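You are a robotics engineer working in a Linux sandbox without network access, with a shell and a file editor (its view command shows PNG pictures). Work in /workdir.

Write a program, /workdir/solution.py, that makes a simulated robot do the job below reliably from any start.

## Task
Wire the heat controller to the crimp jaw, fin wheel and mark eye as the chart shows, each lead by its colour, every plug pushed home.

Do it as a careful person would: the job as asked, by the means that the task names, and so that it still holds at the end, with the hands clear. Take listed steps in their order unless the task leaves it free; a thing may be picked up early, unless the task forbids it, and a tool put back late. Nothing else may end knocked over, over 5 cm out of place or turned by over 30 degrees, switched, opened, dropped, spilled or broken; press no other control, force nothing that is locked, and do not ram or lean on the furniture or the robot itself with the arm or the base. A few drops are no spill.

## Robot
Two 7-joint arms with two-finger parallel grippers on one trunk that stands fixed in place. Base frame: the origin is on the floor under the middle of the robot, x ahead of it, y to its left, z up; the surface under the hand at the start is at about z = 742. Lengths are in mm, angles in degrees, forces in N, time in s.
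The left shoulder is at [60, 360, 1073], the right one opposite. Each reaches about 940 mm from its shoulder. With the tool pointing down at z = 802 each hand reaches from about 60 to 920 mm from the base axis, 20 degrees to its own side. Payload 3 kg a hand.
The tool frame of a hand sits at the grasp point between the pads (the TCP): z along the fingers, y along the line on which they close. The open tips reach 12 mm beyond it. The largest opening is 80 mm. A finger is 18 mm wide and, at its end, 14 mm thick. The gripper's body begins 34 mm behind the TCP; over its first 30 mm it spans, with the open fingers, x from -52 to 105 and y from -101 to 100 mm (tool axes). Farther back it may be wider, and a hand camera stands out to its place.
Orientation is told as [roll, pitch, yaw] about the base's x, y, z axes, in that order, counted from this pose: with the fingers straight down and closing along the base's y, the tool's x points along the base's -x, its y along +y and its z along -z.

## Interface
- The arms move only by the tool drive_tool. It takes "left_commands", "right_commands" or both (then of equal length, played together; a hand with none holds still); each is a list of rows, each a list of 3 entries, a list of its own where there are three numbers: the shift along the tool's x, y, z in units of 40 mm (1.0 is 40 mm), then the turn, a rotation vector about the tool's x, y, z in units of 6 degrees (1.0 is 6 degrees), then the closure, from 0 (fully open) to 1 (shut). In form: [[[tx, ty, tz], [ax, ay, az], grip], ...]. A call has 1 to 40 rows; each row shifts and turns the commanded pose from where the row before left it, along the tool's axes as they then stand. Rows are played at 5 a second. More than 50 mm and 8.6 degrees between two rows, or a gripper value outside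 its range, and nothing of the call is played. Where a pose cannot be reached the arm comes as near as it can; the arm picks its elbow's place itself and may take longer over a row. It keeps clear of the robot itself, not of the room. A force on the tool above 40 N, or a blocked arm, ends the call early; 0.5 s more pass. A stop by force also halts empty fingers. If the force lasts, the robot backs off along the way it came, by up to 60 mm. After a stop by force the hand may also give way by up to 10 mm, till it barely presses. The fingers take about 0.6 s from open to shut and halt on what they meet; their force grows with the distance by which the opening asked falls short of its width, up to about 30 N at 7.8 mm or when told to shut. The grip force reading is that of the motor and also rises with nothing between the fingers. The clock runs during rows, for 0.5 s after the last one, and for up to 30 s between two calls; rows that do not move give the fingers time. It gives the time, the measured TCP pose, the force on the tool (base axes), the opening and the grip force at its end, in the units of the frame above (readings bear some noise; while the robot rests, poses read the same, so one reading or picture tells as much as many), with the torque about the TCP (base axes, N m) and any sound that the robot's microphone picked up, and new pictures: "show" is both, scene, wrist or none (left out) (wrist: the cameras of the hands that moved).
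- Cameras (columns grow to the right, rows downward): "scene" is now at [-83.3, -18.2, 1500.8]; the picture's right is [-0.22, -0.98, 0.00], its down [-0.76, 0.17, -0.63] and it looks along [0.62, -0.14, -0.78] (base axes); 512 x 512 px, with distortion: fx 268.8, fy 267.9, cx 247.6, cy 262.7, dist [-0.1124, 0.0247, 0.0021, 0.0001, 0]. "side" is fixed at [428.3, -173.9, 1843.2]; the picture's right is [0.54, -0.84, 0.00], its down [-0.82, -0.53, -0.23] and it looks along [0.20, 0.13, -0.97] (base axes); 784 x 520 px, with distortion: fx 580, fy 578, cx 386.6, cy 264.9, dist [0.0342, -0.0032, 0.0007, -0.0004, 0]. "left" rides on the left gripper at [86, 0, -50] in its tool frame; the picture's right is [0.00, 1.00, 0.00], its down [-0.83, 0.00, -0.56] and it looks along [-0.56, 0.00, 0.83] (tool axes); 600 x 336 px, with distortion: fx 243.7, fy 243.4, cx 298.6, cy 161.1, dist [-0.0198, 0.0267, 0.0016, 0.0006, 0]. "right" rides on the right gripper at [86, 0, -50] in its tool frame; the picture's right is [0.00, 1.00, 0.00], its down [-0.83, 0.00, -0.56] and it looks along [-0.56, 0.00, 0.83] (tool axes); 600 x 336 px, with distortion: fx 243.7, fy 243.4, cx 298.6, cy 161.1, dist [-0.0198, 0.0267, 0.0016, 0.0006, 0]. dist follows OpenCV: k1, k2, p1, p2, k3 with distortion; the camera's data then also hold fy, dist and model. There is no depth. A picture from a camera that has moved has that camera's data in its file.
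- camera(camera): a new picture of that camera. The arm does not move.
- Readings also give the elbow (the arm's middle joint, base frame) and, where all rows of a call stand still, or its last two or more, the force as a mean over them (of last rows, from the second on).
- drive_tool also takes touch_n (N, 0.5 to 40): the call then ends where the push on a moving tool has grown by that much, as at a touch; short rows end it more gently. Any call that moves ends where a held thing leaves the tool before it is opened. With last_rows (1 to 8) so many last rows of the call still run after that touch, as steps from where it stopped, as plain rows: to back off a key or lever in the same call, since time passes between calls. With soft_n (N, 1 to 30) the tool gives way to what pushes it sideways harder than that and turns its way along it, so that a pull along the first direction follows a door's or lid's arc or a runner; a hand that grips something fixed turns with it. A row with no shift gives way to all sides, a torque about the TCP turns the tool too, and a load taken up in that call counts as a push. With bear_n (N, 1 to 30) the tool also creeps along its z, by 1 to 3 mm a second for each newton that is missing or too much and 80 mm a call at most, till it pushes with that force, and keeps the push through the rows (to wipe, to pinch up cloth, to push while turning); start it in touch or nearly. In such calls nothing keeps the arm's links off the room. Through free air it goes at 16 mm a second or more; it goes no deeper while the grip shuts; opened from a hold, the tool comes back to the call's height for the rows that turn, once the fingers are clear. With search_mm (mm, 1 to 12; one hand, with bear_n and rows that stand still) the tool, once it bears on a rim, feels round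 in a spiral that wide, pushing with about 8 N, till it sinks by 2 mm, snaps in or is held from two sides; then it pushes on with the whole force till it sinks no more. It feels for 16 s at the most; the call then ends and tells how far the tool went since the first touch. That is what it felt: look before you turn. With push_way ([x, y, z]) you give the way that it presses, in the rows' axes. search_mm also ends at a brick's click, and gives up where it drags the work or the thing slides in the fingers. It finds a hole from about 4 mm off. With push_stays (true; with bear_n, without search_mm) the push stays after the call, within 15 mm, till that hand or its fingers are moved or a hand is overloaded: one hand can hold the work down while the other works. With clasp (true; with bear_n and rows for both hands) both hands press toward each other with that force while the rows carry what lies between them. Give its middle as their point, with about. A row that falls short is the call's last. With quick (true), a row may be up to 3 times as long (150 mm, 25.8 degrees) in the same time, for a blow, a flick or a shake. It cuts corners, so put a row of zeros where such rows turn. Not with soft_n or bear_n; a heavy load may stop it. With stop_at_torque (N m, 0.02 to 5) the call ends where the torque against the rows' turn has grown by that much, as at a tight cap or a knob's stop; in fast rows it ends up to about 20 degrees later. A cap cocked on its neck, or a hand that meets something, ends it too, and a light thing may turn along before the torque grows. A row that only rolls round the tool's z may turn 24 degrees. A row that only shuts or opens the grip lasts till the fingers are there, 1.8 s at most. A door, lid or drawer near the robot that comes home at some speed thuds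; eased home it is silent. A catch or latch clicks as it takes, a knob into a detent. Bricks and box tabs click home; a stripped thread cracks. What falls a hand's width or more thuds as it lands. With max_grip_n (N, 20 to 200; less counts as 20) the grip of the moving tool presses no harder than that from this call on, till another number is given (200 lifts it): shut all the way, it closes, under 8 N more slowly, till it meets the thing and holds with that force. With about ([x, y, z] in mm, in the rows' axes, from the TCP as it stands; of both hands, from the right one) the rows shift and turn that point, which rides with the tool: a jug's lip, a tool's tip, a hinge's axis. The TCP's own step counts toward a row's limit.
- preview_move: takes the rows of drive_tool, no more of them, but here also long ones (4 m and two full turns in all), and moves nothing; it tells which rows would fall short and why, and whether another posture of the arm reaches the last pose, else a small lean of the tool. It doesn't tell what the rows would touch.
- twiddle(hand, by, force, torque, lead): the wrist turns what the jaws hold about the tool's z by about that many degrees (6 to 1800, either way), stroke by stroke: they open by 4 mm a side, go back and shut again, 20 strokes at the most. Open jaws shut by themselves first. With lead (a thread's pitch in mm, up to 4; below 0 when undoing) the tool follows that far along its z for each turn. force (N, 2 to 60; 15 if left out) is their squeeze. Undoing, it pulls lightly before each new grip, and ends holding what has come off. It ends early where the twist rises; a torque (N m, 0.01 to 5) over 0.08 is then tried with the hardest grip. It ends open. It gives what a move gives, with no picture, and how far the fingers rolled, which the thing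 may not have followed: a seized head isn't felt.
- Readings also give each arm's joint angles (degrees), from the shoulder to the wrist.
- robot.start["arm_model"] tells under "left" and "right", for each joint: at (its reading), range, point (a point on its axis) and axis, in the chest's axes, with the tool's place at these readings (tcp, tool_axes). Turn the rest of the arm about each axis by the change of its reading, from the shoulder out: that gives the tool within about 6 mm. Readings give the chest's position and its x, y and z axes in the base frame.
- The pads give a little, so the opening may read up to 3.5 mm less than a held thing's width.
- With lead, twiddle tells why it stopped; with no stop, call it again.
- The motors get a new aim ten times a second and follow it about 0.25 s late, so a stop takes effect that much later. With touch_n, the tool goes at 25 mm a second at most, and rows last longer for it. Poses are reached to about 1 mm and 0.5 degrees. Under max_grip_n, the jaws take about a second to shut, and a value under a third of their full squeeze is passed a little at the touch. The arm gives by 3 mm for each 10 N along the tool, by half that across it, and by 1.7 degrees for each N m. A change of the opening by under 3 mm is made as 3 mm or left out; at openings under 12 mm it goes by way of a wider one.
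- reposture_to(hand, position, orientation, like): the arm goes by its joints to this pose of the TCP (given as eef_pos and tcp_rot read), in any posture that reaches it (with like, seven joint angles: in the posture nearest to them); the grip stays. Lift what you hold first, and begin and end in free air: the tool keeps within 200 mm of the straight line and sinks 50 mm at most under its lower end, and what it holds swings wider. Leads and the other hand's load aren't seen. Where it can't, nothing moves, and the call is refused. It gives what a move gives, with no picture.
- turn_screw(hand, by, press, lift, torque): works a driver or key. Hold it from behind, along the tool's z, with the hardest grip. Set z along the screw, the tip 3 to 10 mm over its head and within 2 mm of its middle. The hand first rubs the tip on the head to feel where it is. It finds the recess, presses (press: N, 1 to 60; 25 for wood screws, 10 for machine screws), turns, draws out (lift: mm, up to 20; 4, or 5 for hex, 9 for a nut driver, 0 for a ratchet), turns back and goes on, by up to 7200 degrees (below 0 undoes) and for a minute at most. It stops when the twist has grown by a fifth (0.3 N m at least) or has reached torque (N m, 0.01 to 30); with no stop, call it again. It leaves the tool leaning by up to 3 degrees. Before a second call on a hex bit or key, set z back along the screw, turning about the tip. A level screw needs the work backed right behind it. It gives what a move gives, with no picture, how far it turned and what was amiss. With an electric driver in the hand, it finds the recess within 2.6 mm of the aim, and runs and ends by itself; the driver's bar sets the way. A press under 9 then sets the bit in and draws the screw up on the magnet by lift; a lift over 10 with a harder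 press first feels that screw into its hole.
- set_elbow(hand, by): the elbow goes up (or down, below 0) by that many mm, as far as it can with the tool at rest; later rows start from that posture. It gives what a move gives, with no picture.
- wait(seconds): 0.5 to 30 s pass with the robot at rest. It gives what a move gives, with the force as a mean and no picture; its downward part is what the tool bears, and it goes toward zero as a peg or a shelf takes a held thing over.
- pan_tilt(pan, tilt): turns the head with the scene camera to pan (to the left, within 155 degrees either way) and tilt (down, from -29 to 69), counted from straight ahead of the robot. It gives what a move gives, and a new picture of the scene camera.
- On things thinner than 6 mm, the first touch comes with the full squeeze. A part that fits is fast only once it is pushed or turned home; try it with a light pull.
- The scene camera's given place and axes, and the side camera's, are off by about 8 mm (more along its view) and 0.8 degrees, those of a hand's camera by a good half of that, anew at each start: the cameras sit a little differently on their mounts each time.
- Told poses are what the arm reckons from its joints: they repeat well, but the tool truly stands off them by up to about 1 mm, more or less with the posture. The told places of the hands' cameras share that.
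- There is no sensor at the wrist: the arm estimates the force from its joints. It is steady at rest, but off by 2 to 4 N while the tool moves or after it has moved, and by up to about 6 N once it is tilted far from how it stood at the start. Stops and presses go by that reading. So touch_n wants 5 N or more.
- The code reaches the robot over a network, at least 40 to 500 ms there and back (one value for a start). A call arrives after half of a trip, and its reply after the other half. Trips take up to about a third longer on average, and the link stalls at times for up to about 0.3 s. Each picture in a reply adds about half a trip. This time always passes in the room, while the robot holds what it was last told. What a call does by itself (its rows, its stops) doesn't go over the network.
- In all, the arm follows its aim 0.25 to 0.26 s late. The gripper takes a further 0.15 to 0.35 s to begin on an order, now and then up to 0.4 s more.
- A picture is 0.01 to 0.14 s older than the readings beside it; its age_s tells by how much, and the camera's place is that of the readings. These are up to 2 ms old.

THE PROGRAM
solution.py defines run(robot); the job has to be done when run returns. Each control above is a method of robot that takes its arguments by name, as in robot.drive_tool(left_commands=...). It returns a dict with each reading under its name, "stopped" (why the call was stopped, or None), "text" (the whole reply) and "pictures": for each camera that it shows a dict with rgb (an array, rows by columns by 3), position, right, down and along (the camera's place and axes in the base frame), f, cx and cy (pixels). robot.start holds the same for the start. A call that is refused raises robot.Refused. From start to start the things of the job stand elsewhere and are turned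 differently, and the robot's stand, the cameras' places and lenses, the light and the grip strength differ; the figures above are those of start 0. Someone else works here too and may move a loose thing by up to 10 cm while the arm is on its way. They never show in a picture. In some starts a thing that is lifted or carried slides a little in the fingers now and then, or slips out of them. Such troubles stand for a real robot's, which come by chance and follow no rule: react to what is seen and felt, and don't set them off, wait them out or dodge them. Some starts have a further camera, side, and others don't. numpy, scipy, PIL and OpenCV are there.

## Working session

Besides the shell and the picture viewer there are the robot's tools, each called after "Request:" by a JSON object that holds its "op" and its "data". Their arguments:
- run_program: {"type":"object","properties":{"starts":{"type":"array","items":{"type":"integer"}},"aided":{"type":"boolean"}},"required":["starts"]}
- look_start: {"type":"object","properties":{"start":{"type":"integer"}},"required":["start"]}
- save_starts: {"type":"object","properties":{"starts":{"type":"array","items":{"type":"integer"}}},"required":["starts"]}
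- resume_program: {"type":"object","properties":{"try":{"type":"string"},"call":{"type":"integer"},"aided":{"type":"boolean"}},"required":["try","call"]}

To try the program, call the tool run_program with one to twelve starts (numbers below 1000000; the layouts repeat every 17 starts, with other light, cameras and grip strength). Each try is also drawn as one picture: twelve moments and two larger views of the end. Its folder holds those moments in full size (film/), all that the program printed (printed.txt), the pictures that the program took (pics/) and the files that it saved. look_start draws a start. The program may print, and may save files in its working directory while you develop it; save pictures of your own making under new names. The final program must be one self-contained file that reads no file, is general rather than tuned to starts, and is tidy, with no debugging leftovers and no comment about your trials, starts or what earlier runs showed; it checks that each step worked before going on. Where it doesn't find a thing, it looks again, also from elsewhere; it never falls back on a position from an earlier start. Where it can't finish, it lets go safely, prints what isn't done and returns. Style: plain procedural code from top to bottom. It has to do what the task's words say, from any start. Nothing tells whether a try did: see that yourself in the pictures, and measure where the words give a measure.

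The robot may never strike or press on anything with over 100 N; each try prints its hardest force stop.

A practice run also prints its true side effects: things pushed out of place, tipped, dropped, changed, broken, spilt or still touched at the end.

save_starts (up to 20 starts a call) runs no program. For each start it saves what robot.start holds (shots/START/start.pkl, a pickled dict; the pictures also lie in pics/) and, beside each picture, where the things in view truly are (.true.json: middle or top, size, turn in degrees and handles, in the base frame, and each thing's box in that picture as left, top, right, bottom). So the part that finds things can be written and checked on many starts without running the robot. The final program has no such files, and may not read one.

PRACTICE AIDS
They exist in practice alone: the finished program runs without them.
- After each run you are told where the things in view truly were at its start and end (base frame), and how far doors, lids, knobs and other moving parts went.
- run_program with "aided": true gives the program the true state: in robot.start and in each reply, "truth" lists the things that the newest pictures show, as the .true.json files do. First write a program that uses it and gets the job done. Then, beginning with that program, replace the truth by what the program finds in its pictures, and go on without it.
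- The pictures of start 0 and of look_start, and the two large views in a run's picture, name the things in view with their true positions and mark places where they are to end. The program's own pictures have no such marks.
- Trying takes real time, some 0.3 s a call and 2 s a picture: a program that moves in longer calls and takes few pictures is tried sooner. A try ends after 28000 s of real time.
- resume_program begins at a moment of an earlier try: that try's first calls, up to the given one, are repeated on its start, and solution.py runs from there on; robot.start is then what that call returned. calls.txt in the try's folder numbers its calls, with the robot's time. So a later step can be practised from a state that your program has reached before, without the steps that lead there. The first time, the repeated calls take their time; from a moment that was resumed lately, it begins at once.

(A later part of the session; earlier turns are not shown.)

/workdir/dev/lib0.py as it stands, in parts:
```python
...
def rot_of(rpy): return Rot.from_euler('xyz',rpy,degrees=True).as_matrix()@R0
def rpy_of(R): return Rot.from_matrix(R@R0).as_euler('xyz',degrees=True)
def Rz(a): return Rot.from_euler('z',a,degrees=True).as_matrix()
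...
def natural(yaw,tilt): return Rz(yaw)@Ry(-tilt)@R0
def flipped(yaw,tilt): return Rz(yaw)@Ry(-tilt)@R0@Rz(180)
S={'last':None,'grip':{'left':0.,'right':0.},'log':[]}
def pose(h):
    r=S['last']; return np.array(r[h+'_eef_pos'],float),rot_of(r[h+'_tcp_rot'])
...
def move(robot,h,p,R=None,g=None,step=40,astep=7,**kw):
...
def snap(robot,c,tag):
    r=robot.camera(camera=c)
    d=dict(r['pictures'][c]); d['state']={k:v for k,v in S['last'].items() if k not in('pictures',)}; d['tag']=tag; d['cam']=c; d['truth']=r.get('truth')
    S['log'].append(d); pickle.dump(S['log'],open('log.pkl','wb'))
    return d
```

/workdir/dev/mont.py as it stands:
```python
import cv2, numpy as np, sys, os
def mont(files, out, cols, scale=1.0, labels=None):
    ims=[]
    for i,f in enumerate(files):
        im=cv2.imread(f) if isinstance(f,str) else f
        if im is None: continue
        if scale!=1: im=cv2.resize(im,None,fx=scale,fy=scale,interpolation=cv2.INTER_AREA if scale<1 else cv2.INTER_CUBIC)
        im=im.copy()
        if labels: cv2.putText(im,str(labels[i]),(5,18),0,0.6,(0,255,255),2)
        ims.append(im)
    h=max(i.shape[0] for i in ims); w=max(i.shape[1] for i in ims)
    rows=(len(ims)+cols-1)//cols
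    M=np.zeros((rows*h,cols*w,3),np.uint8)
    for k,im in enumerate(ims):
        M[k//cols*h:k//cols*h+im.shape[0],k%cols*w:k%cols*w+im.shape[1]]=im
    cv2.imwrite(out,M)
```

```bash
cd /workdir; ls runs/002_start0 runs/002_start0/pics; cut -c1-330 runs/002_start0/printed.txt; cd dev; python3 -c "
from mont import *
import pickle
L=pickle.load(open('../runs/002_start0/log.pkl','rb'))
mont([d['rgb'][:,:,::-1] for d in L if d['cam'] in('left','right')],'m1.png',3,1.0,[d['tag'] for d in L if d['cam'] in('left','right')])
"
```

```text
runs/002_start0:
calls.txt
film
film.png
log.pkl
pics
printed.txt
solution.py

runs/002_start0/pics:
000_left.json
000_left.png
000_right.json
000_right.png
000_scene.json
000_scene.png
000_side.json
000_side.png
005_left.json
005_left.png
007_left.json
007_left.png
008_right.json
008_right.png
011_left.json
011_left.png
015_right.json
015_right.png
017_right.json
017_right.png
024_right.json
024_right.png
025_side.json
025_side.png
026_scene.json
026_scene.png
028_right.json
028_right.png
030_right.json
030_right.png
t=2.4 move left [ 480  110 1000] err [-0.2  0.3  0.5] 0.36 F [0.7, -0.6, 2.4] open 80.1 J [29.3, -11.1, 1.5, 149.3, 13.7, 22.7, -26.2] stop None
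t=4.7 move left [ 480  110 1000] err [ 0.  -0.4 -0.2] 0.42 F [-1.6, -0.3, 0.9] open 80.1 J [45.1, -7.9, -23.2, 144.0, 62.7, 43.4, -115.8] stop None
time_s: 4.7
left_eef_pos: [480.0, 109.6, 999.8]
left_tcp_rot: [0.0, -44.7, -89.7]
left_contact_force: [-1.6, -0.3, 0.9]
left_wrist_torque: [-0.08, -0.34, 0.35]
left_opening: 80.1
left_grasp_force: 0.0
left_joint angles: [45.1, -7.9, -23.2, 144.0, 62.7, 43.4, -115.8]
left_elbow: [105.1, 360.8, 1395.9]
right_eef_pos: [407.9, -367.9, 1143.9]
right_tcp_rot: [0.0, 0.0, -0.1]
right_contact_force: [-1.3, -0.5, 0.2]
right_wrist_torque: [0.06, -0.2, -0.03]
right_opening: 80.1
right_grasp_force: 0.1
right_joint angles: [1.9, -38.5, -2.6, 143.6, -1.7, 74.9, 0.4]
right_elbow: [-71.8, -368.0, 1372.0]
left joints allow a turn about the tool's z of: [90.0, -230.0]
chest position: [0.1, 0.2, 1073.1]
chest axes: [[1.0, 0.0, 0.0], [0.0, 1.0, 0.0], [0.0, 0.0, 1.0]]
head pan, tilt: [-12.8, 50.9]
dict_keys(['stopped', 'text', 'time_s', 'left_eef_pos', 'left_tcp_rot', 'left_contact_force', 'left_wrist_torque', 'left_opening', 'left_grasp_force', 'left_joint angles', 'left_elbow', 'right_eef_pos', 'right_tcp_rot', 'right_contact_force', 'right_wrist_torque', 'right_opening', 'right_grasp_force', 'right_joint angles', 'righ
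t=7.1 move right [ 480 -150  930] err [-0.1 -0.1 -0.4] 0.30 F [-1.1, -1.1, -0.4] open 80.1 J [10.8, -0.2, 15.8, 142.3, -0.1, 38.1, 26.7] stop None
t=9.2 move right [ 480 -150  930] err [-0.1  0.   0.5] 0.10 F [-0.7, -0.9, -0.8] open 14.3 J [10.8, -0.4, 15.8, 142.4, 0.2, 38.0, 26.5] stop None
t=13.3 move right [ 480 -150  930] err [ 0.3 -0.1  0.5] 0.46 F [-0.4, 0.1, -1.0] open 14.3 J [11.4, -0.5, 15.2, 142.6, 0.2, 37.6, -64.0] stop None
t=17.3 move left [ 450  400 1050] err [ 0.8  0.6 -1. ] 0.17 F [-0.8, 0.0, 0.7] open 80.1 J [-5.2, -25.6, -0.8, 148.2, -0.3, 57.5, -5.9] stop None
t=21.0 move right [ 650 -250  930] err [ 0.   1.4 -0.5] 0.26 F [0.9, -0.7, -0.1] open 80.1 J [28.5, 15.2, -19.4, 135.1, -15.1, 1.1, 26.0] stop None
t=23.2 move right [ 680 -120  880] err [ 0.3 -0.7  0.7] 0.22 F [1.1, -0.4, 1.1] open 80.1 J [51.7, 33.6, -32.1, 122.1, -12.9, -3.1, 42.2] stop None
t=25.6 move right [ 550 -250  950] err [-0.7 -0.3 -0.8] 0.41 F [-0.2, -1.0, -1.4] open 80.1 J [25.9, 2.2, -13.3, 135.9, 1.0, 41.8, 11.6] stop None
t=29.0 move right [ 550 -250  950] err [ 1.2 -0.9  0.5] 0.30 F [-0.6, -0.3, -0.6] open 80.1 J [22.5, 2.4, -10.0, 135.1, 0.8, 42.7, -77.9] stop None
t=32.3 move right [ 550 -250  950] err [0.4 0.3 0.4] 0.20 F [-0.6, -0.7, -0.6] open 80.1 J [19.5, 2.3, -6.8, 135.3, 0.1, 42.5, -166.4] stop None
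t=34.5 move right [ 600 -250  900] err [-1.4  1.6 -0.5] 0.25 F [1.6, 0.0, -0.1] open 80.1 J [60.3, 24.1, -57.0, 141.4, -50.7, -17.2, -114.0] stop None
t=37.3 move right [ 650 -130  830] err [ 1.1 -1.8  0.8] 0.49 F [1.4, -1.5, 1.9] open 80.1 J [75.6, 59.0, -56.9, 128.3, -16.5, -29.0, -109.4] stop None
t=39.2 move right [ 650 -350  830] err [  1.2 182.1   0.9] 0.45 F [2.5, -0.4, 1.8] open 80.1 J [64.8, 50.9, -45.0, 131.5, -0.7, -32.4, -134.2] stop None
{'stopped': None, 'text': 'right hand would fall short: row 1 (row 1: joint 2 at its end (1 is at the shoulder); short by 33.0 mm and 0.0 degrees; no clear posture reaches the last pose from here)', 'right hand would fall short': 'row 1 (row 1: joint 2 at its end (1 is at the shoulder); short by 33.0 mm and 0.0 degrees; no clear
```

View /workdir/dev/m1.png

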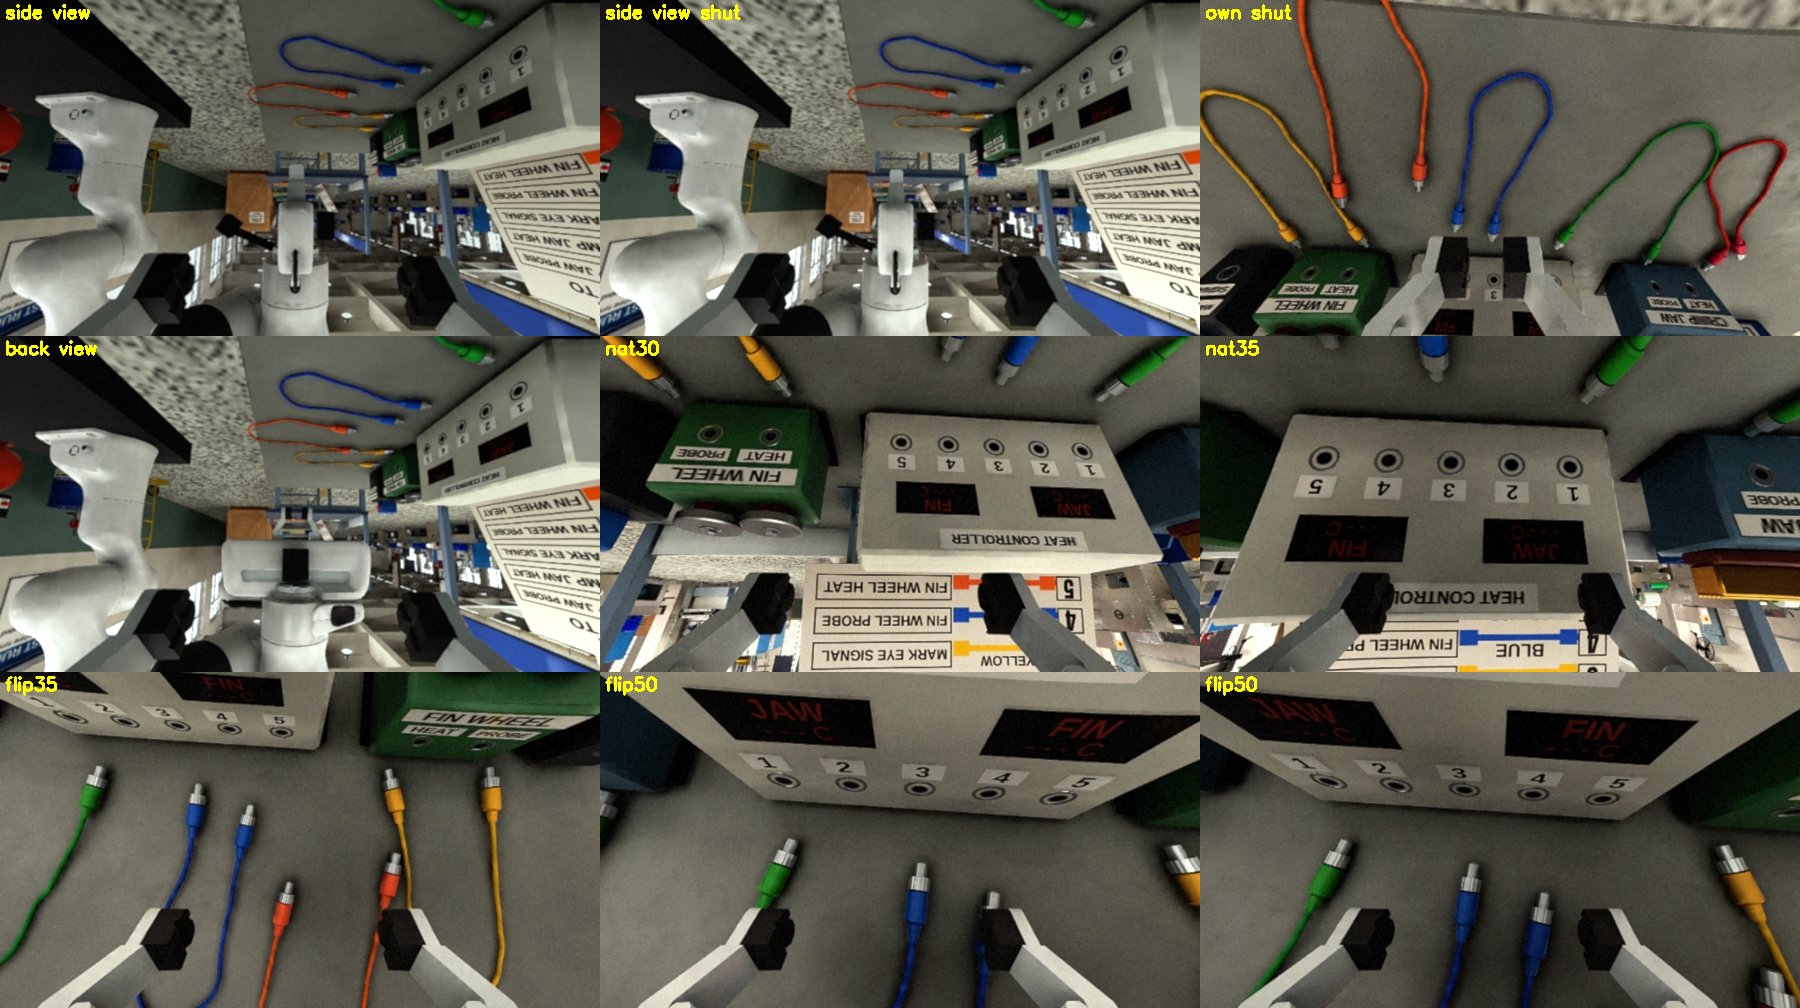

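```bash
cd /workdir/dev; cat > geo.py <<'E'
import numpy as np, cv2
def Kmat(c): return np.array([[c['f'],0,c['cx']],[0,c['fy'],c['cy']],[0,0,1.]])
def Rcam(c):
    M=np.array([c['right'],c['down'],c['along']],float); U,_,V=np.linalg.svd(M); return U@V
def project(c,P):
    Q=(np.asarray(P,float).reshape(-1,3)-c['position'])@Rcam(c).T
    x,y=Q[:,0]/Q[:,2],Q[:,1]/Q[:,2]; k1,k2,p1,p2,k3=c['dist']; r=x*x+y*y; k=1+k1*r+k2*r*r+k3*r**3
    return np.c_[c['f']*(x*k+2*p1*x*y+p2*(r+2*x*x))+c['cx'],c['fy']*(y*k+p1*(r+2*y*y)+2*p2*x*y)+c['cy']]
def rays(c,uv):
    n=cv2.undistortPoints(np.asarray(uv,float).reshape(-1,1,2),Kmat(c),np.asarray(c['dist'],float)).reshape(-1,2)
    d=np.c_[n,np.ones(len(n))]@Rcam(c); return d/np.linalg.norm(d,axis=1)[:,None]
def rect(c,o,ex,ey,xr,yr,s):
    X,Y=np.meshgrid(np.arange(xr[0],xr[1],1/s),np.arange(yr[0],yr[1],1/s))
    P=np.asarray(o)+X[...,None]*ex+Y[...,None]*ey
    uv=project(c,P).reshape(X.shape+(2,)).astype(np.float32)
    return cv2.remap(c['rgb'],uv[...,0],uv[...,1],cv2.INTER_CUBIC)
def grid(im,xr,yr,s,st=20):
    im=np.ascontiguousarray(im[:,:,::-1]); o=im.copy()
    for x in range(int(np.ceil(xr[0]/st))*st,int(xr[1]),st):
        cv2.line(o,(int((x-xr[0])*s),0),(int((x-xr[0])*s),im.shape[0]),(0,255,255),1)
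    for y in range(int(np.ceil(yr[0]/st))*st,int(yr[1]),st):
        cv2.line(o,(0,int((y-yr[0])*s)),(im.shape[1],int((y-yr[0])*s)),(0,255,255),1)
    im=cv2.addWeighted(im,.7,o,.3,0)
    for x in range(int(np.ceil(xr[0]/st))*st,int(xr[1]),st): cv2.putText(im,str(x),(int((x-xr[0])*s)+1,10),0,.35,(0,255,255))
    for y in range(int(np.ceil(yr[0]/st))*st,int(yr[1]),st): cv2.putText(im,str(y),(1,int((y-yr[0])*s)-1),0,.35,(0,255,255))
    return im
E
python3 -c "
from mont import *; from geo import *; from lib0 import *
L=pickle.load(open('../runs/002_start0/log.pkl','rb'))
ims=[]
for i,ax in((1,0),(3,1)):
    d=L[i]; p=np.array(d['state']['right_eef_pos']); R=rot_of(d['state']['right_tcp_rot'])
    ims.append(grid(rect(d,p,R[:,ax],R[:,2],(-130,130),(-200,30),3),(-130,130),(-200,30),3))
mont(ims,'m1.png',2)
"
```

```text
(no output)
```

View /workdir/dev/m1.png

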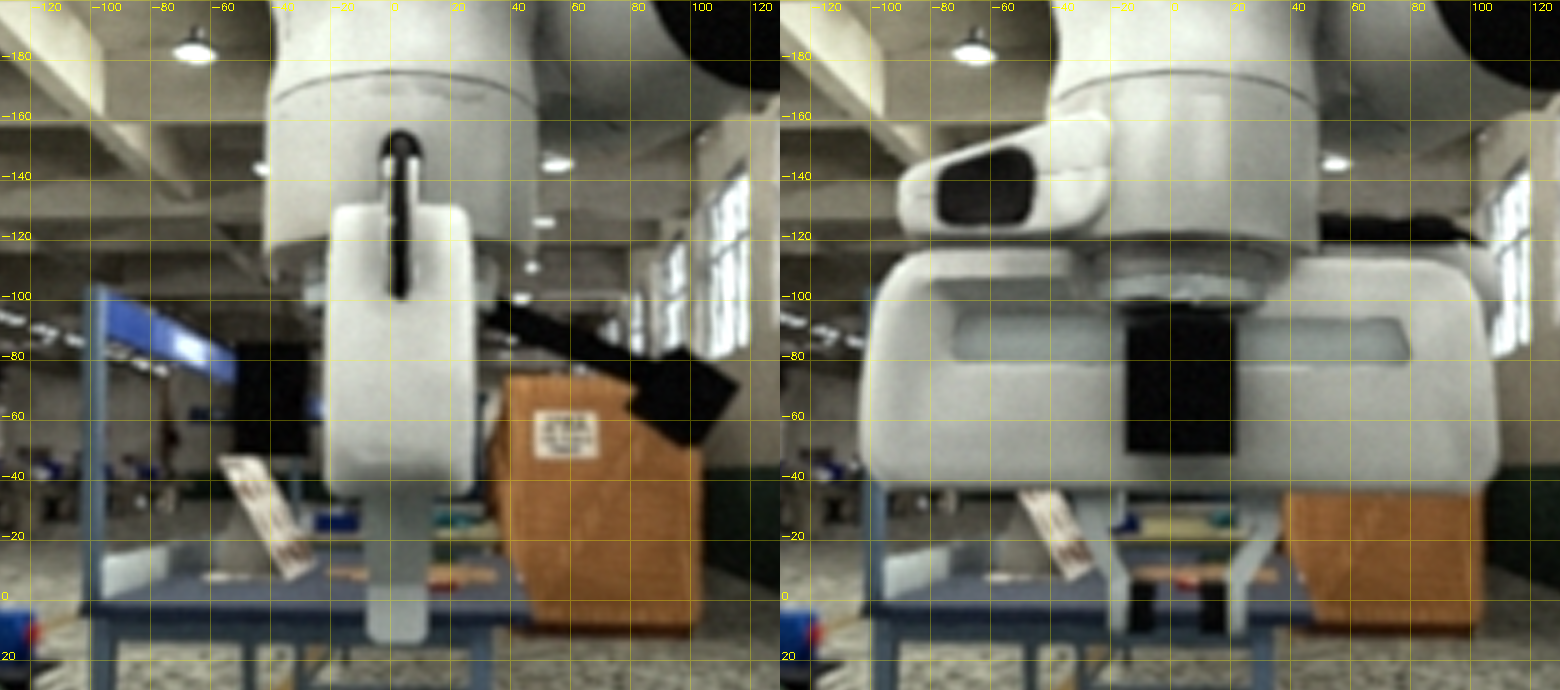

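```bash
cd /workdir/dev; cat >> geo.py <<'E'
def triang(obs):
    A=np.zeros((3,3));b=np.zeros(3)
    for c,uv in obs:
        d=rays(c,uv)[0];M=np.eye(3)-np.outer(d,d);A+=M;b+=M@c['position']
    return np.linalg.solve(A,b)
E
python3 -c "
from mont import *; from geo import *; from lib0 import *
L=pickle.load(open('../runs/002_start0/log.pkl','rb'))
for i,d in enumerate(L): print(i,d['tag'],d['cam'],d['position'])
a,b,c=L[4],L[5],L[0]
A=[(1083-600,451-336),(1038-600,449-336),(993-600,447-336),(948-600,445-336),(901-600,442-336)]
B=[(1570-1200,466-336),(1511-1200,465-336),(1450-1200,462-336),(1388-1200,460-336),(1324-1200,458-336)]
P=np.array([triang([(a,u),(b,v)]) for u,v in zip(A,B)]); print(P.round(1),np.linalg.norm(np.diff(P,axis=0),axis=1))
ex=P[4]-P[0];ex[2]=0;ex/=np.linalg.norm(ex)
ims=[grid(rect(d,P[2],ex,np.array([0,0,-1.]),(-130,350),(-130,50),3),(-130,350),(-130,50),3) for d in (a,)]
ims+=[grid(rect(d,P[2],ex,np.array([0,0,-1.]),(-260,220),(-130,50),3),(-260,220),(-130,50),3) for d in (b,)]
mont(ims,'m1.png',1)
"
```

```text
0 side view left [479.4 206.2 974.6]
1 side view shut left [479.4 206.2 974.5]
2 own shut right [ 393.3 -149.8  982.1]
3 back view left [479.4 206.2 974.5]
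4 nat30 right [ 549.4 -249.7  931.5]
5 nat35 right [ 580.  -121.   872.7]
6 flip35 right [ 640.3 -250.1  991.9]
7 flip35 side [ 428.3 -173.9 1843.2]
8 flip35 scene [ -83.3  -18.3 1500.8]
9 flip50 right [ 667.3 -131.4  930. ]
10 flip50 right [ 667.8 -167.3  930.3]
[[ 744.9  -67.5  785.4]
 [ 742.7 -112.6  785.2]
 [ 739.5 -157.9  784.7]
 [ 735.5 -202.3  785.3]
 [ 732.  -247.   785.1]] [45.14230877 45.38316085 44.62937893 44.79712292]
```

View /workdir/dev/m1.png

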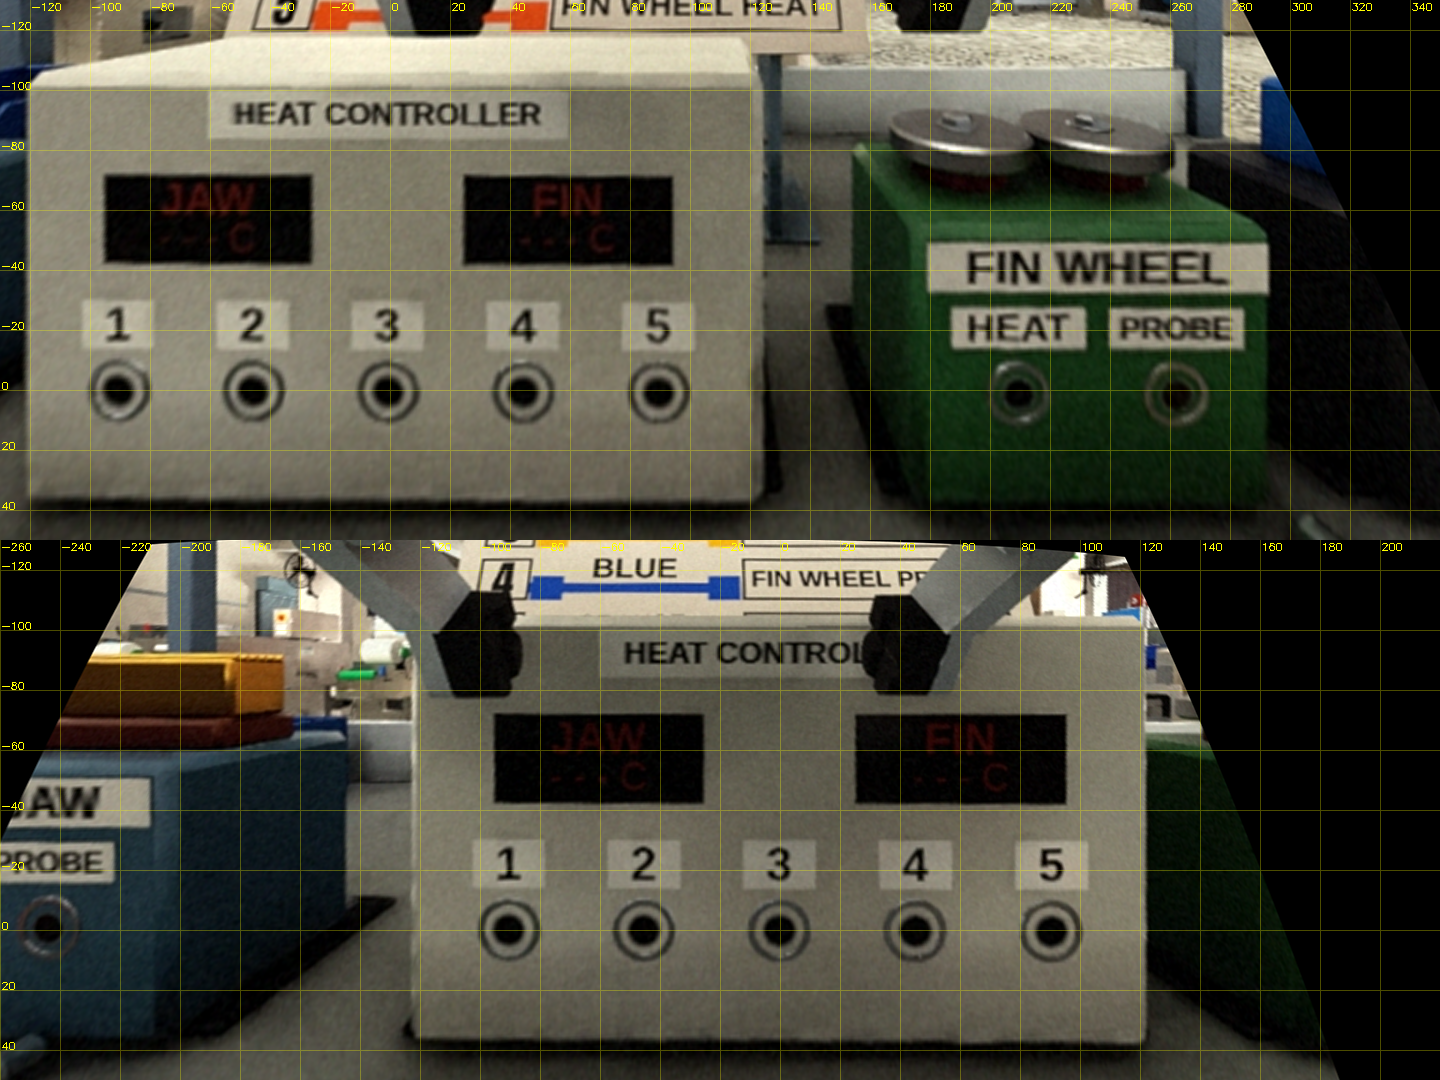

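```bash
cd /workdir/dev; cat > kin.py <<'E'
import numpy as np, pickle
from lib0 import *
class Arm:
    def __init__(s,st,h):
        m=st['arm_model'][h]; C=np.array(st['chest position']); 
        s.at=np.array(m['at']); s.rng=np.array(m['range']); s.pt=np.array(m['point'])+C; s.ax=np.array(m['axis']); s.ax/=np.linalg.norm(s.ax,axis=1)[:,None]
        s.tcp=np.array(m['tcp'])+C; s.R=np.array(m['tool_axes']).T
        s.K=[np.array([[0,-a[2],a[1]],[a[2],0,-a[0]],[-a[1],a[0],0]]) for a in s.ax]
    def fk(s,q):
        # batched
        q=np.atleast_2d(q); n=len(q); R=np.tile(np.eye(3),(n,1,1)); t=np.zeros((n,3)); P=[];A=[]
        for i in range(7):
            P.append(R@s.pt[i]+t);A.append(R@s.ax[i])
            a=np.radians(q[:,i]-s.at[i])[:,None,None]; Q=np.eye(3)+np.sin(a)*s.K[i]+(1-np.cos(a))*(s.K[i]@s.K[i])
            t=t+np.einsum('nij,nj->ni',R,s.pt[i]-Q@s.pt[i]); R=R@Q
        return R@s.tcp+t,R@s.R,np.stack(P,1),np.stack(A,1)
    def ik(s,p,R,q,it=60,pull=0.):
        q=np.atleast_2d(q).astype(float).copy(); mid=s.rng.mean(1); half=(s.rng[:,1]-s.rng[:,0])/2
        for k in range(it):
            x,Q,P,A=s.fk(q)
            e=np.c_[(p-x)/300,Rot.from_matrix(R@Q.transpose(0,2,1)).as_rotvec()]
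            J=np.concatenate([np.cross(A,x[:,None]-P)/300,A],2).transpose(0,2,1)
            Ji=J.transpose(0,2,1)@np.linalg.inv(J@J.transpose(0,2,1)+1e-3*np.eye(6))
            d=np.einsum('nij,nj->ni',Ji,e)
            if pull and k<it-10:
                lo=q-s.rng[:,0];hi=s.rng[:,1]-q
                g=pull*(np.exp(-lo/15)-np.exp(-hi/15)); d+=g-np.einsum('nij,nj->ni',Ji@J,g)
            d*=np.minimum(1,0.4/np.maximum(np.abs(d).max(1),1e-9))[:,None]
            q=np.clip(q+np.degrees(d),s.rng[:,0],s.rng[:,1])
        x,Q,P,A=s.fk(q)
        err=np.linalg.norm(p-x,axis=1)+300*Rot.from_matrix(R@Q.transpose(0,2,1)).magnitude()
        return q,err,P
    def margin(s,q): return np.minimum(q-s.rng[:,0],s.rng[:,1]-q).min(-1)
E
cat > k1.py <<'E'
from kin import *
st=pickle.load(open('../shots/0/start.pkl','rb'))
rng=np.random.default_rng(0)
np.set_printoptions(linewidth=200,suppress=True)
A=Arm(st,'right')
for (x,y,yaw) in [(710,-350,0),(710,-100,0),(710,-600,-20),(850,0,0),(600,-350,0),(500,-350,0),(600,-100,0),(600,-350,40),(600,-350,-40),(600,-100,-40),(600,-100,40)]:
    q0=rng.uniform(A.rng[:,0],A.rng[:,1],(150,7)); q0[:,0]=rng.uniform(-60,80,150);q0[:,1]=rng.uniform(0,60,150);q0[:,2]=rng.uniform(-80,80,150);q0[:,3]=120
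    q,e,P=A.ik(np.array([x,y,758.]),flipped(yaw,45),q0,80,0.5)
    ok=(e<1)&(q[:,1]>-10)&(P[:,3,2]>950)
    print(x,y,yaw)
    for name,sel in (('A',abs(q[:,4])<80),('B+',q[:,4]>=80),('B-',q[:,4]<=-80)):
        m=np.where(ok&sel,A.margin(q),-1); i=m.argmax()
        if m[i]>=0: print('   ',name,q[i].round(),'margin',m[i].round(),'elbow',P[i,3].round(),'wrist',P[i,5].round())
E
python3 k1.py
```

```text
710 -350 0
    B+ [ 49.  60. -45. 107. 147.  23.  72.] margin 17.0 elbow [ 302. -169. 1181.] wrist [ 583. -266.  923.]
    B- [ -50.   62.   47.  108. -146.   26.  -75.] margin 18.0 elbow [ 303. -554. 1173.] wrist [ 580. -435.  920.]
710 -100 0
    A [  57.   62.  -36.  109.   -0.  -20. -132.] margin 13.0 elbow [ 271. -127. 1162.] wrist [ 522. -166.  863.]
    B+ [ 60.  67. -35.  84. 140.  -5.  93.] margin 24.0 elbow [ 260. -109. 1134.] wrist [561. -12. 902.]
    B- [  24.   50.   -5.   95. -120.   14.  -42.] margin 44.0 elbow [ 332. -247. 1214.] wrist [ 610. -159.  950.]
710 -600 -20
    A [ -13.   55.  -11.  110.  -11.  -30. -164.] margin 3.0 elbow [ 354. -444. 1189.] wrist [ 508. -552.  845.]
    B+ [ 18.  60. -37.  96. 141.  17.  71.] margin 23.0 elbow [ 367. -315. 1176.] wrist [ 620. -479.  925.]
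    B- [ -63.   63.   42.   98. -140.   20.  -78.] margin 24.0 elbow [ 248. -612. 1161.] wrist [ 555. -635.  917.]
850 0 0
    A [  27.   80.   -7.   48.  -48.   18. -110.] margin 19.0 elbow [ 355. -220. 1050.] wrist [683. -83. 883.]
600 -350 0
    B+ [ 69.  61. -55. 130. 157.  35.  73.] margin 7.0 elbow [ 229. -104. 1186.] wrist [ 472. -266.  923.]
    B- [ -68.   62.   56.  131. -156.   38.  -73.] margin 8.0 elbow [ 236. -613. 1181.] wrist [ 471. -434.  922.]
500 -350 0
600 -100 0
    A [  74.   59.  -43.  129.    2.  -28. -124.] margin 5.0 elbow [ 198.  -84. 1182.] wrist [ 418. -173.  869.]
    B+ [ 86.  67. -49. 108. 151.   6.  99.] margin 13.0 elbow [ 145.  -53. 1146.] wrist [444. -13. 895.]
    B- [  15.   38.   11.  118. -131.   29.  -33.] margin 33.0 elbow [ 307. -277. 1270.] wrist [ 506. -148.  956.]
600 -350 40
    A [-67.  68.  60. 137.  25. -22.  76.] margin 11.0 elbow [ 248. -614. 1155.] wrist [ 444. -369.  919.]
    B+ [-27.  36.  24. 125. 117.  22.  16.] margin 47.0 elbow [ 296. -441. 1284.] wrist [ 518. -387.  964.]
    B- [ -72.   72.   50.  119. -127.    2. -144.] margin 27.0 elbow [ 221. -641. 1119.] wrist [ 483. -516.  854.]
600 -350 -40
    A [ 66.  63. -53. 138.  -4. -18. -96.] margin 15.0 elbow [ 242. -107. 1173.] wrist [ 426. -318.  897.]
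    B+ [  83.   83.  -55.  124.  113.   12. -190.] margin 16.0 elbow [ 168.  -51. 1068.] wrist [ 451. -204.  843.]
    B- [  37.   39.  -32.  125. -113.   17.  -15.] margin 49.0 elbow [ 289. -243. 1275.] wrist [ 520. -312.  965.]
600 -100 -40
    A [ 33.  41.  -0. 113. -79.  43. -38.] margin 58.0 elbow [ 284. -213. 1260.] wrist [490. -79. 953.]
    B- [ 31.  41.   3. 113. -80.  45. -38.] margin 58.0 elbow [ 289. -220. 1260.] wrist [490. -79. 953.]
600 -100 40
    B+ [ 65.  47. -37. 120. 143.  34.  50.] margin 21.0 elbow [ 220. -131. 1243.] wrist [ 476. -117.  945.]
    B- [ -43.   74.   57.  116. -148.   22. -102.] margin 16.0 elbow [ 339. -523. 1119.] wrist [ 533. -268.  891.]
```

```bash
cd /workdir/dev; python3 -c "
from mont import *; from geo import *; from lib0 import *
L=pickle.load(open('../runs/002_start0/log.pkl','rb'))
ims=[]
for i,(c,y) in ((9,((667,-151,749),-8)),(10,((667,-151,749),-8)),(9,((687,-47,749),-19))):
    d=L[i]; ex=Rz(y)@[1,0,0]; ey=Rz(y)@[0,-1,0]
    ims.append(grid(rect(d,c,ex,ey,(-50,40),(-15,15),8),(-50,40),(-15,15),8,10))
mont(ims,'m1.png',1)
"
```

```text
(no output)
```

View /workdir/dev/m1.png

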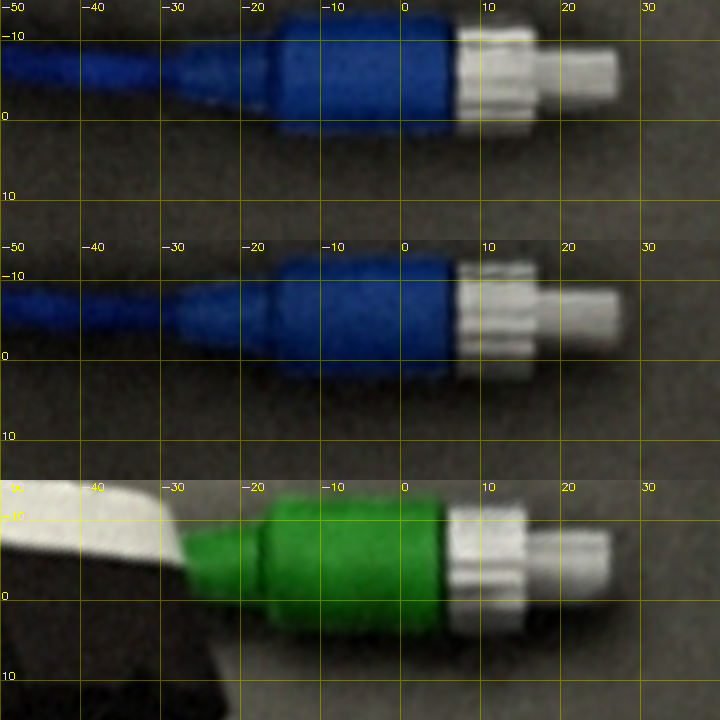

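```bash
cd /workdir/dev; cat > ba0.py <<'E'
from mont import *; from geo import *; from lib0 import *
from scipy.optimize import least_squares
L=pickle.load(open('../runs/002_start0/log.pkl','rb'))
obs={4:[(483,115),(438,113),(393,111),(348,109),(301,106)],5:[(370,130),(311,129),(250,126),(188,124),(124,122)],
 6:[(70,46),(123,50),(177,53),(229,57),(281,60)],9:[(182,108),(251,113),(319,117),(389,122),(458,126)],10:[(128,109),(196,113),(264,118),(333,122),(402,127)]}
O=[]
for i,us in obs.items():
    g=L[i]['rgb'].mean(2)
    for k,(u,v) in enumerate(us):
        w=g[v-4:v+5,u-7:u+8]; m=np.clip((w.max()+w.min())/2-w,0,None)
        n,lab=cv2.connectedComponents((m>0).astype('u1'),connectivity=4); m*=lab==lab[4,7]
        Y,X=np.mgrid[v-4:v+5,u-7:u+8]; O.append((i,k,(m*X).sum()/m.sum(),(m*Y).sum()/m.sum()))
def corr(d,x):
    R=rot_of(d['state'][d['cam']+'_tcp_rot']); c=dict(d); c['position']=d['position']+R@x[:3]
    Q=R@Rot.from_rotvec(x[3:6],degrees=True).as_matrix()@R.T
    for k in('right','down','along'): c[k]=Q@d[k]
    return c
def res(x):
    r=[]
    for i,k,u,v in O:
        P=x[6:9]+Rz(x[9])@[0,-(k-2)*x[10],0]; r+=list(project(corr(L[i],x),P)[0]-[u,v])
    return np.r_[r,x[:3]/10,x[3:6]]
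s=least_squares(res,np.r_[np.zeros(6),739,-158,785,-4,45]); print(s.x.round(2),np.abs(s.fun).round(1))
for i in (2,4,5,6,9):
    d=L[i];R=rot_of(d['state']['right_tcp_rot']);print(R.T@(d['position']-d['state']['right_eef_pos']),R.T@d['along'])
E
python3 ba0.py
```

```text
[ 5.0000e-01  5.0300e+00 -1.2400e+00 -1.8000e-01  1.0000e-02 -1.3000e-01
  7.3700e+02 -1.5150e+02  7.8621e+02 -4.2300e+00  4.4870e+01] [0.  0.1 0.1 0.  0.3 0.  0.1 0.1 0.3 0.1 0.2 0.4 0.  0.3 0.  0.2 0.3 0.2
 0.5 0.  0.1 0.2 0.2 0.1 0.  0.  0.3 0.1 0.3 0.  0.3 0.  0.1 0.2 0.1 0.2
 0.3 0.2 0.5 0.2 0.  0.2 0.1 0.1 0.1 0.3 0.  0.  0.1 0.1 0.  0.5 0.1 0.2
 0.  0.1]
[ 8.66002172e+01  4.88542589e-02 -5.16000000e+01] [-0.56140246 -0.00092017  0.8275    ]
[ 86.30478971  -0.83412757 -51.73352398] [-0.56263395 -0.00141216  0.82673651]
[ 86.66045867  -0.4784676  -51.12647036] [-0.56177857 -0.00181228  0.82727515]
[ 87.1617558    1.28335147 -51.77568286] [-0.56050408  0.0009809   0.82818955]
[ 86.13422523  -0.15700894 -51.80840272] [-5.61614801e-01  6.00124298e-04  8.27445893e-01]
```

```bash
cd /workdir/dev; sed -n '3,$p' kin.py > kin_body.py; cat > e2.py <<'E'
def rep(robot,h,p,R,seed):
    A=Arm(robot.start,h); q,e,P=A.ik(np.array(p,float),R,seed,100,0.5); print('ik',q.round(),e)
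    r=robot.reposture_to(hand=h,position=[float(v) for v in p],orientation=rpy_of(R).tolist(),like=q[0].tolist()); S['last']=r
    print('rep',r['time_s'],r[h+'_eef_pos'],r[h+'_joint angles'],r['stopped'])
def rel(robot,h,d,n=1,still=0,tag='',**kw):
    p,R=pose(h); g=S['grip'][h]
    rows=[[(R.T@np.array(d,float)/n/40).tolist(),[0,0,0],g]]*n+[[[0,0,0],[0,0,0],g]]*still
    r=robot.drive_tool(**{h+'_commands':rows},**kw); S['last']=r
    print(tag,r['time_s'],r[h+'_eef_pos'],r[h+'_tcp_rot'],'F',r[h+'_contact_force'],'T',r[h+'_wrist_torque'],r[h+'_opening'],r[h+'_grasp_force'],r['stopped'],[l for l in r['text'].split('\n') if not l.startswith(('left_','right_','chest','head','time_s'))])
    return r
def run(robot):
    S['last']=robot.start; h='right'
    move(robot,'left',[450,400,1050],natural(0,0))
    c=np.array([667,-151,749.]); yaw=-8; a=Rz(yaw)@[1,0,0]; R=flipped(yaw,45); up=np.array([0,0,1.])
    G=c-6.5*a+9*up
    rep(robot,h,G+150*up,R,[24,50,-5,95,-120,14,-42])
    r=robot.camera(camera=h); print([k for k in r])
    move(robot,h,G+40*up,R,g=0.6)
    for i in range(2): rel(robot,h,[0,0,0],tag='still')
    snap(robot,h,'hover')
    move(robot,h,G+8*up,R)
    rel(robot,h,[0,0,0],still=2,tag='still')
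    rel(robot,h,-14*up,7,tag='touch',touch_n=6)
    rel(robot,h,[0,0,0],still=2,tag='still')
    move(robot,h,G,R)
    rel(robot,h,[0,0,0],still=2,tag='still')
    snap(robot,h,'around')
    S['grip'][h]=1; rel(robot,h,[0,0,0],tag='shut')
    snap(robot,h,'shut')
    rel(robot,h,36*up,3,2,tag='lift')
    d=snap(robot,h,'lifted'); print([t for t in d['truth'] if t['name']=='blue plug'])
    n=Rz(-4.23)@[1,0,0]; sk=np.array([737,-151.5,786.2])+Rz(-4.23)@[0,-45,0]; R=flipped(-4.23,45)
    T=sk-34.5*n+9*up
    move(robot,h,T-40*n,R); rel(robot,h,[0,0,0],still=2,tag='still'); snap(robot,h,'gap40')
    move(robot,h,T-10*n,R); rel(robot,h,[0,0,0],still=2,tag='still'); d=snap(robot,h,'gap10'); print([t for t in d['truth'] if t['name']=='blue plug'])
    for i in range(14):
        r=rel(robot,h,2*n,1,2,tag='step')
        if abs(r[h+'_contact_force'][0])>27: break
    d=snap(robot,h,'in'); print([t for t in d['truth'] if t['name']=='blue plug']); snap(robot,'side','in'); print(r['right_joint angles'])
    for i in range(5):
        r=rel(robot,h,-1*n,1,2,tag='back')
    S['grip'][h]=0.65; rel(robot,h,[0,0,0],tag='open')
    rel(robot,h,40*up-20*n,3,2,tag='away')
    d=snap(robot,h,'after'); print([t for t in d['truth'] if t['name']=='blue plug'])
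E
cat lib0.py kin_body.py e2.py > ../solution.py
```

```text
(no output)
```

Request:
{"op": "run_program", "data": {"starts": [0], "aided": true}}

```text
start 0: the program ran to its end; ended at 59 s after 48 calls; force stops 0; side effects: none; picture: runs/003_start0/film.png
truly, at the start (base frame, mm): green lead middle [587.0, 57.0, 745.0]; green plug middle [725.0, 96.0, 749.0], turned -95.0 degrees; green plug middle [687.0, -47.0, 749.0], turned -109.0 degrees; red lead middle [610.0, 168.0, 745.0]; red plug middle [710.0, 219.0, 749.0], turned -60.0 degrees; red plug middle [738.0, 198.0, 749.0], turned -101.0 degrees; yellow lead middle [558.0, -414.0, 745.0]; yellow plug middle [682.0, -351.0, 749.0], turned -78.0 degrees; yellow plug middle [683.0, -449.0, 749.0], turned -87.0 degrees; blue lead middle [536.0, -143.0, 745.0]; blue plug middle [667.0, -151.0, 749.0], turned -98.0 degrees; blue plug middle [646.0, -201.0, 749.0], turned -103.0 degrees; orange lead middle [461.0, -278.0, 745.0]; orange plug middle [569.0, -240.0, 749.0], turned -104.0 degrees; orange plug middle [598.0, -347.0, 749.0], turned -103.0 degrees
truly, at the end (base frame, mm): green lead middle [587.0, 57.0, 745.0]; green plug middle [725.0, 96.0, 749.0], turned -95.0 degrees; green plug middle [687.0, -47.0, 749.0], turned -109.0 degrees; red lead middle [610.0, 168.0, 745.0]; red plug middle [710.0, 219.0, 749.0], turned -60.0 degrees; red plug middle [738.0, 198.0, 749.0], turned -101.0 degrees; yellow lead middle [558.0, -414.0, 745.0]; yellow plug middle [682.0, -351.0, 749.0], turned -78.0 degrees; yellow plug middle [683.0, -449.0, 749.0], turned -87.0 degrees; blue lead middle [577.0, -167.0, 755.0]; blue plug middle [718.0, -195.0, 787.0], turned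 -94.0 degrees; blue plug middle [663.0, -213.0, 749.0], turned -89.0 degrees; orange lead middle [461.0, -278.0, 745.0]; orange plug middle [569.0, -240.0, 749.0], turned -104.0 degrees; orange plug middle [598.0, -347.0, 749.0], turned -103.0 degrees
.0] T [0.32, 0.05, 0.1] 13.4 30.0 None ["right joints allow a turn about the tool's z of: [220.0, -230.0]"]
step 45.5 [707.5, -194.0, 796.3] [0.2, 44.8, 176.3] F [-14.2, -1.2, 5.4] T [0.3, 0.07, 0.12] 13.4 30.1 None ["right joints allow a turn about the tool's z of: [220.0, -230.0]"]
step 46.9 [709.2, -194.2, 796.1] [0.1, 44.8, 176.3] F [-13.3, -1.5, 5.5] T [0.35, 0.06, 0.17] 13.4 29.3 None ["right joints allow a turn about the tool's z of: [220.0, -230.0]"]
step 48.3 [711.5, -194.4, 796.3] [0.1, 44.8, 176.3] F [-13.2, -2.5, 5.5] T [0.43, 0.11, 0.2] 13.4 30.1 None ["right joints allow a turn about the tool's z of: [220.0, -230.0]", 'heard: snap']
[{'name': 'blue plug', 'centre': [718.0, -195.0, 787.0], 'size': [14.0, 14.0, 56.0], 'yaw': -94.0, 'tilt': 90, 'foot_top_z': [779.0, 794.0]}, {'name': 'blue plug', 'centre': [663.0, -213.0, 749.0], 'size': [14.0, 14.0, 56.0], 'yaw': -89.0, 'tilt': 90, 'foot_top_z': [742.0, 756.0]}]
[11.6, 41.5, 0.2, 103.1, -126.7, 13.9, -41.4]
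back 50.4 [711.6, -194.4, 796.2] [0.1, 44.9, 176.2] F [-11.5, -2.8, 5.3] T [0.43, 0.1, 0.2] 13.4 29.9 None ["right joints allow a turn about the tool's z of: [220.0, -230.0]"]
back 51.8 [711.6, -194.4, 796.2] [0.1, 45.0, 176.3] F [-8.1, -1.0, 4.5] T [0.44, 0.1, 0.21] 13.4 30.1 None ["right joints allow a turn about the tool's z of: [220.0, -230.0]"]
back 53.2 [711.6, -194.4, 796.1] [0.1, 45.0, 176.3] F [-5.6, -0.9, 4.1] T [0.47, 0.09, 0.24] 13.4 30.0 None ["right joints allow a turn about the tool's z of: [220.0, -230.0]"]
back 54.5 [711.5, -194.4, 796.1] [0.1, 45.1, 176.3] F [-3.3, -0.8, 3.6] T [0.49, 0.08, 0.25] 13.4 29.9 None ["right joints allow a turn about the tool's z of: [220.0, -230.0]"]
back 55.9 [711.5, -194.5, 796.1] [0.1, 45.2, 176.3] F [-0.9, -0.6, 3.1] T [0.47, 0.09, 0.27] 13.4 29.9 None ["right joints allow a turn about the tool's z of: [220.0, -230.0]"]
open 57.1 [712.3, -194.8, 795.8] [0.1, 45.2, 176.3] F [2.2, -1.1, 2.9] T [0.39, 0.15, 0.16] 27.5 0.0 None ["right joints allow a turn about the tool's z of: [220.0, -230.0]"]
away 58.9 [692.3, -193.1, 835.9] [0.2, 45.2, 176.3] F [2.4, -1.6, 1.8] T [0.52, 0.03, 0.25] 27.5 0.0 None ["right joints allow a turn about the tool's z of: [220.0, -220.0]"]
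[{'name': 'blue plug', 'centre': [718.0, -195.0, 787.0], 'size': [14.0, 14.0, 56.0], 'yaw': -94.0, 'tilt': 90, 'foot_top_z': [779.0, 794.0]}, {'name': 'blue plug', 'centre': [663.0, -213.0, 749.0], 'size': [14.0, 14.0, 56.0], 'yaw': -89.0, 'tilt': 90, 'foot_top_z': [742.0, 756.0]}]
```

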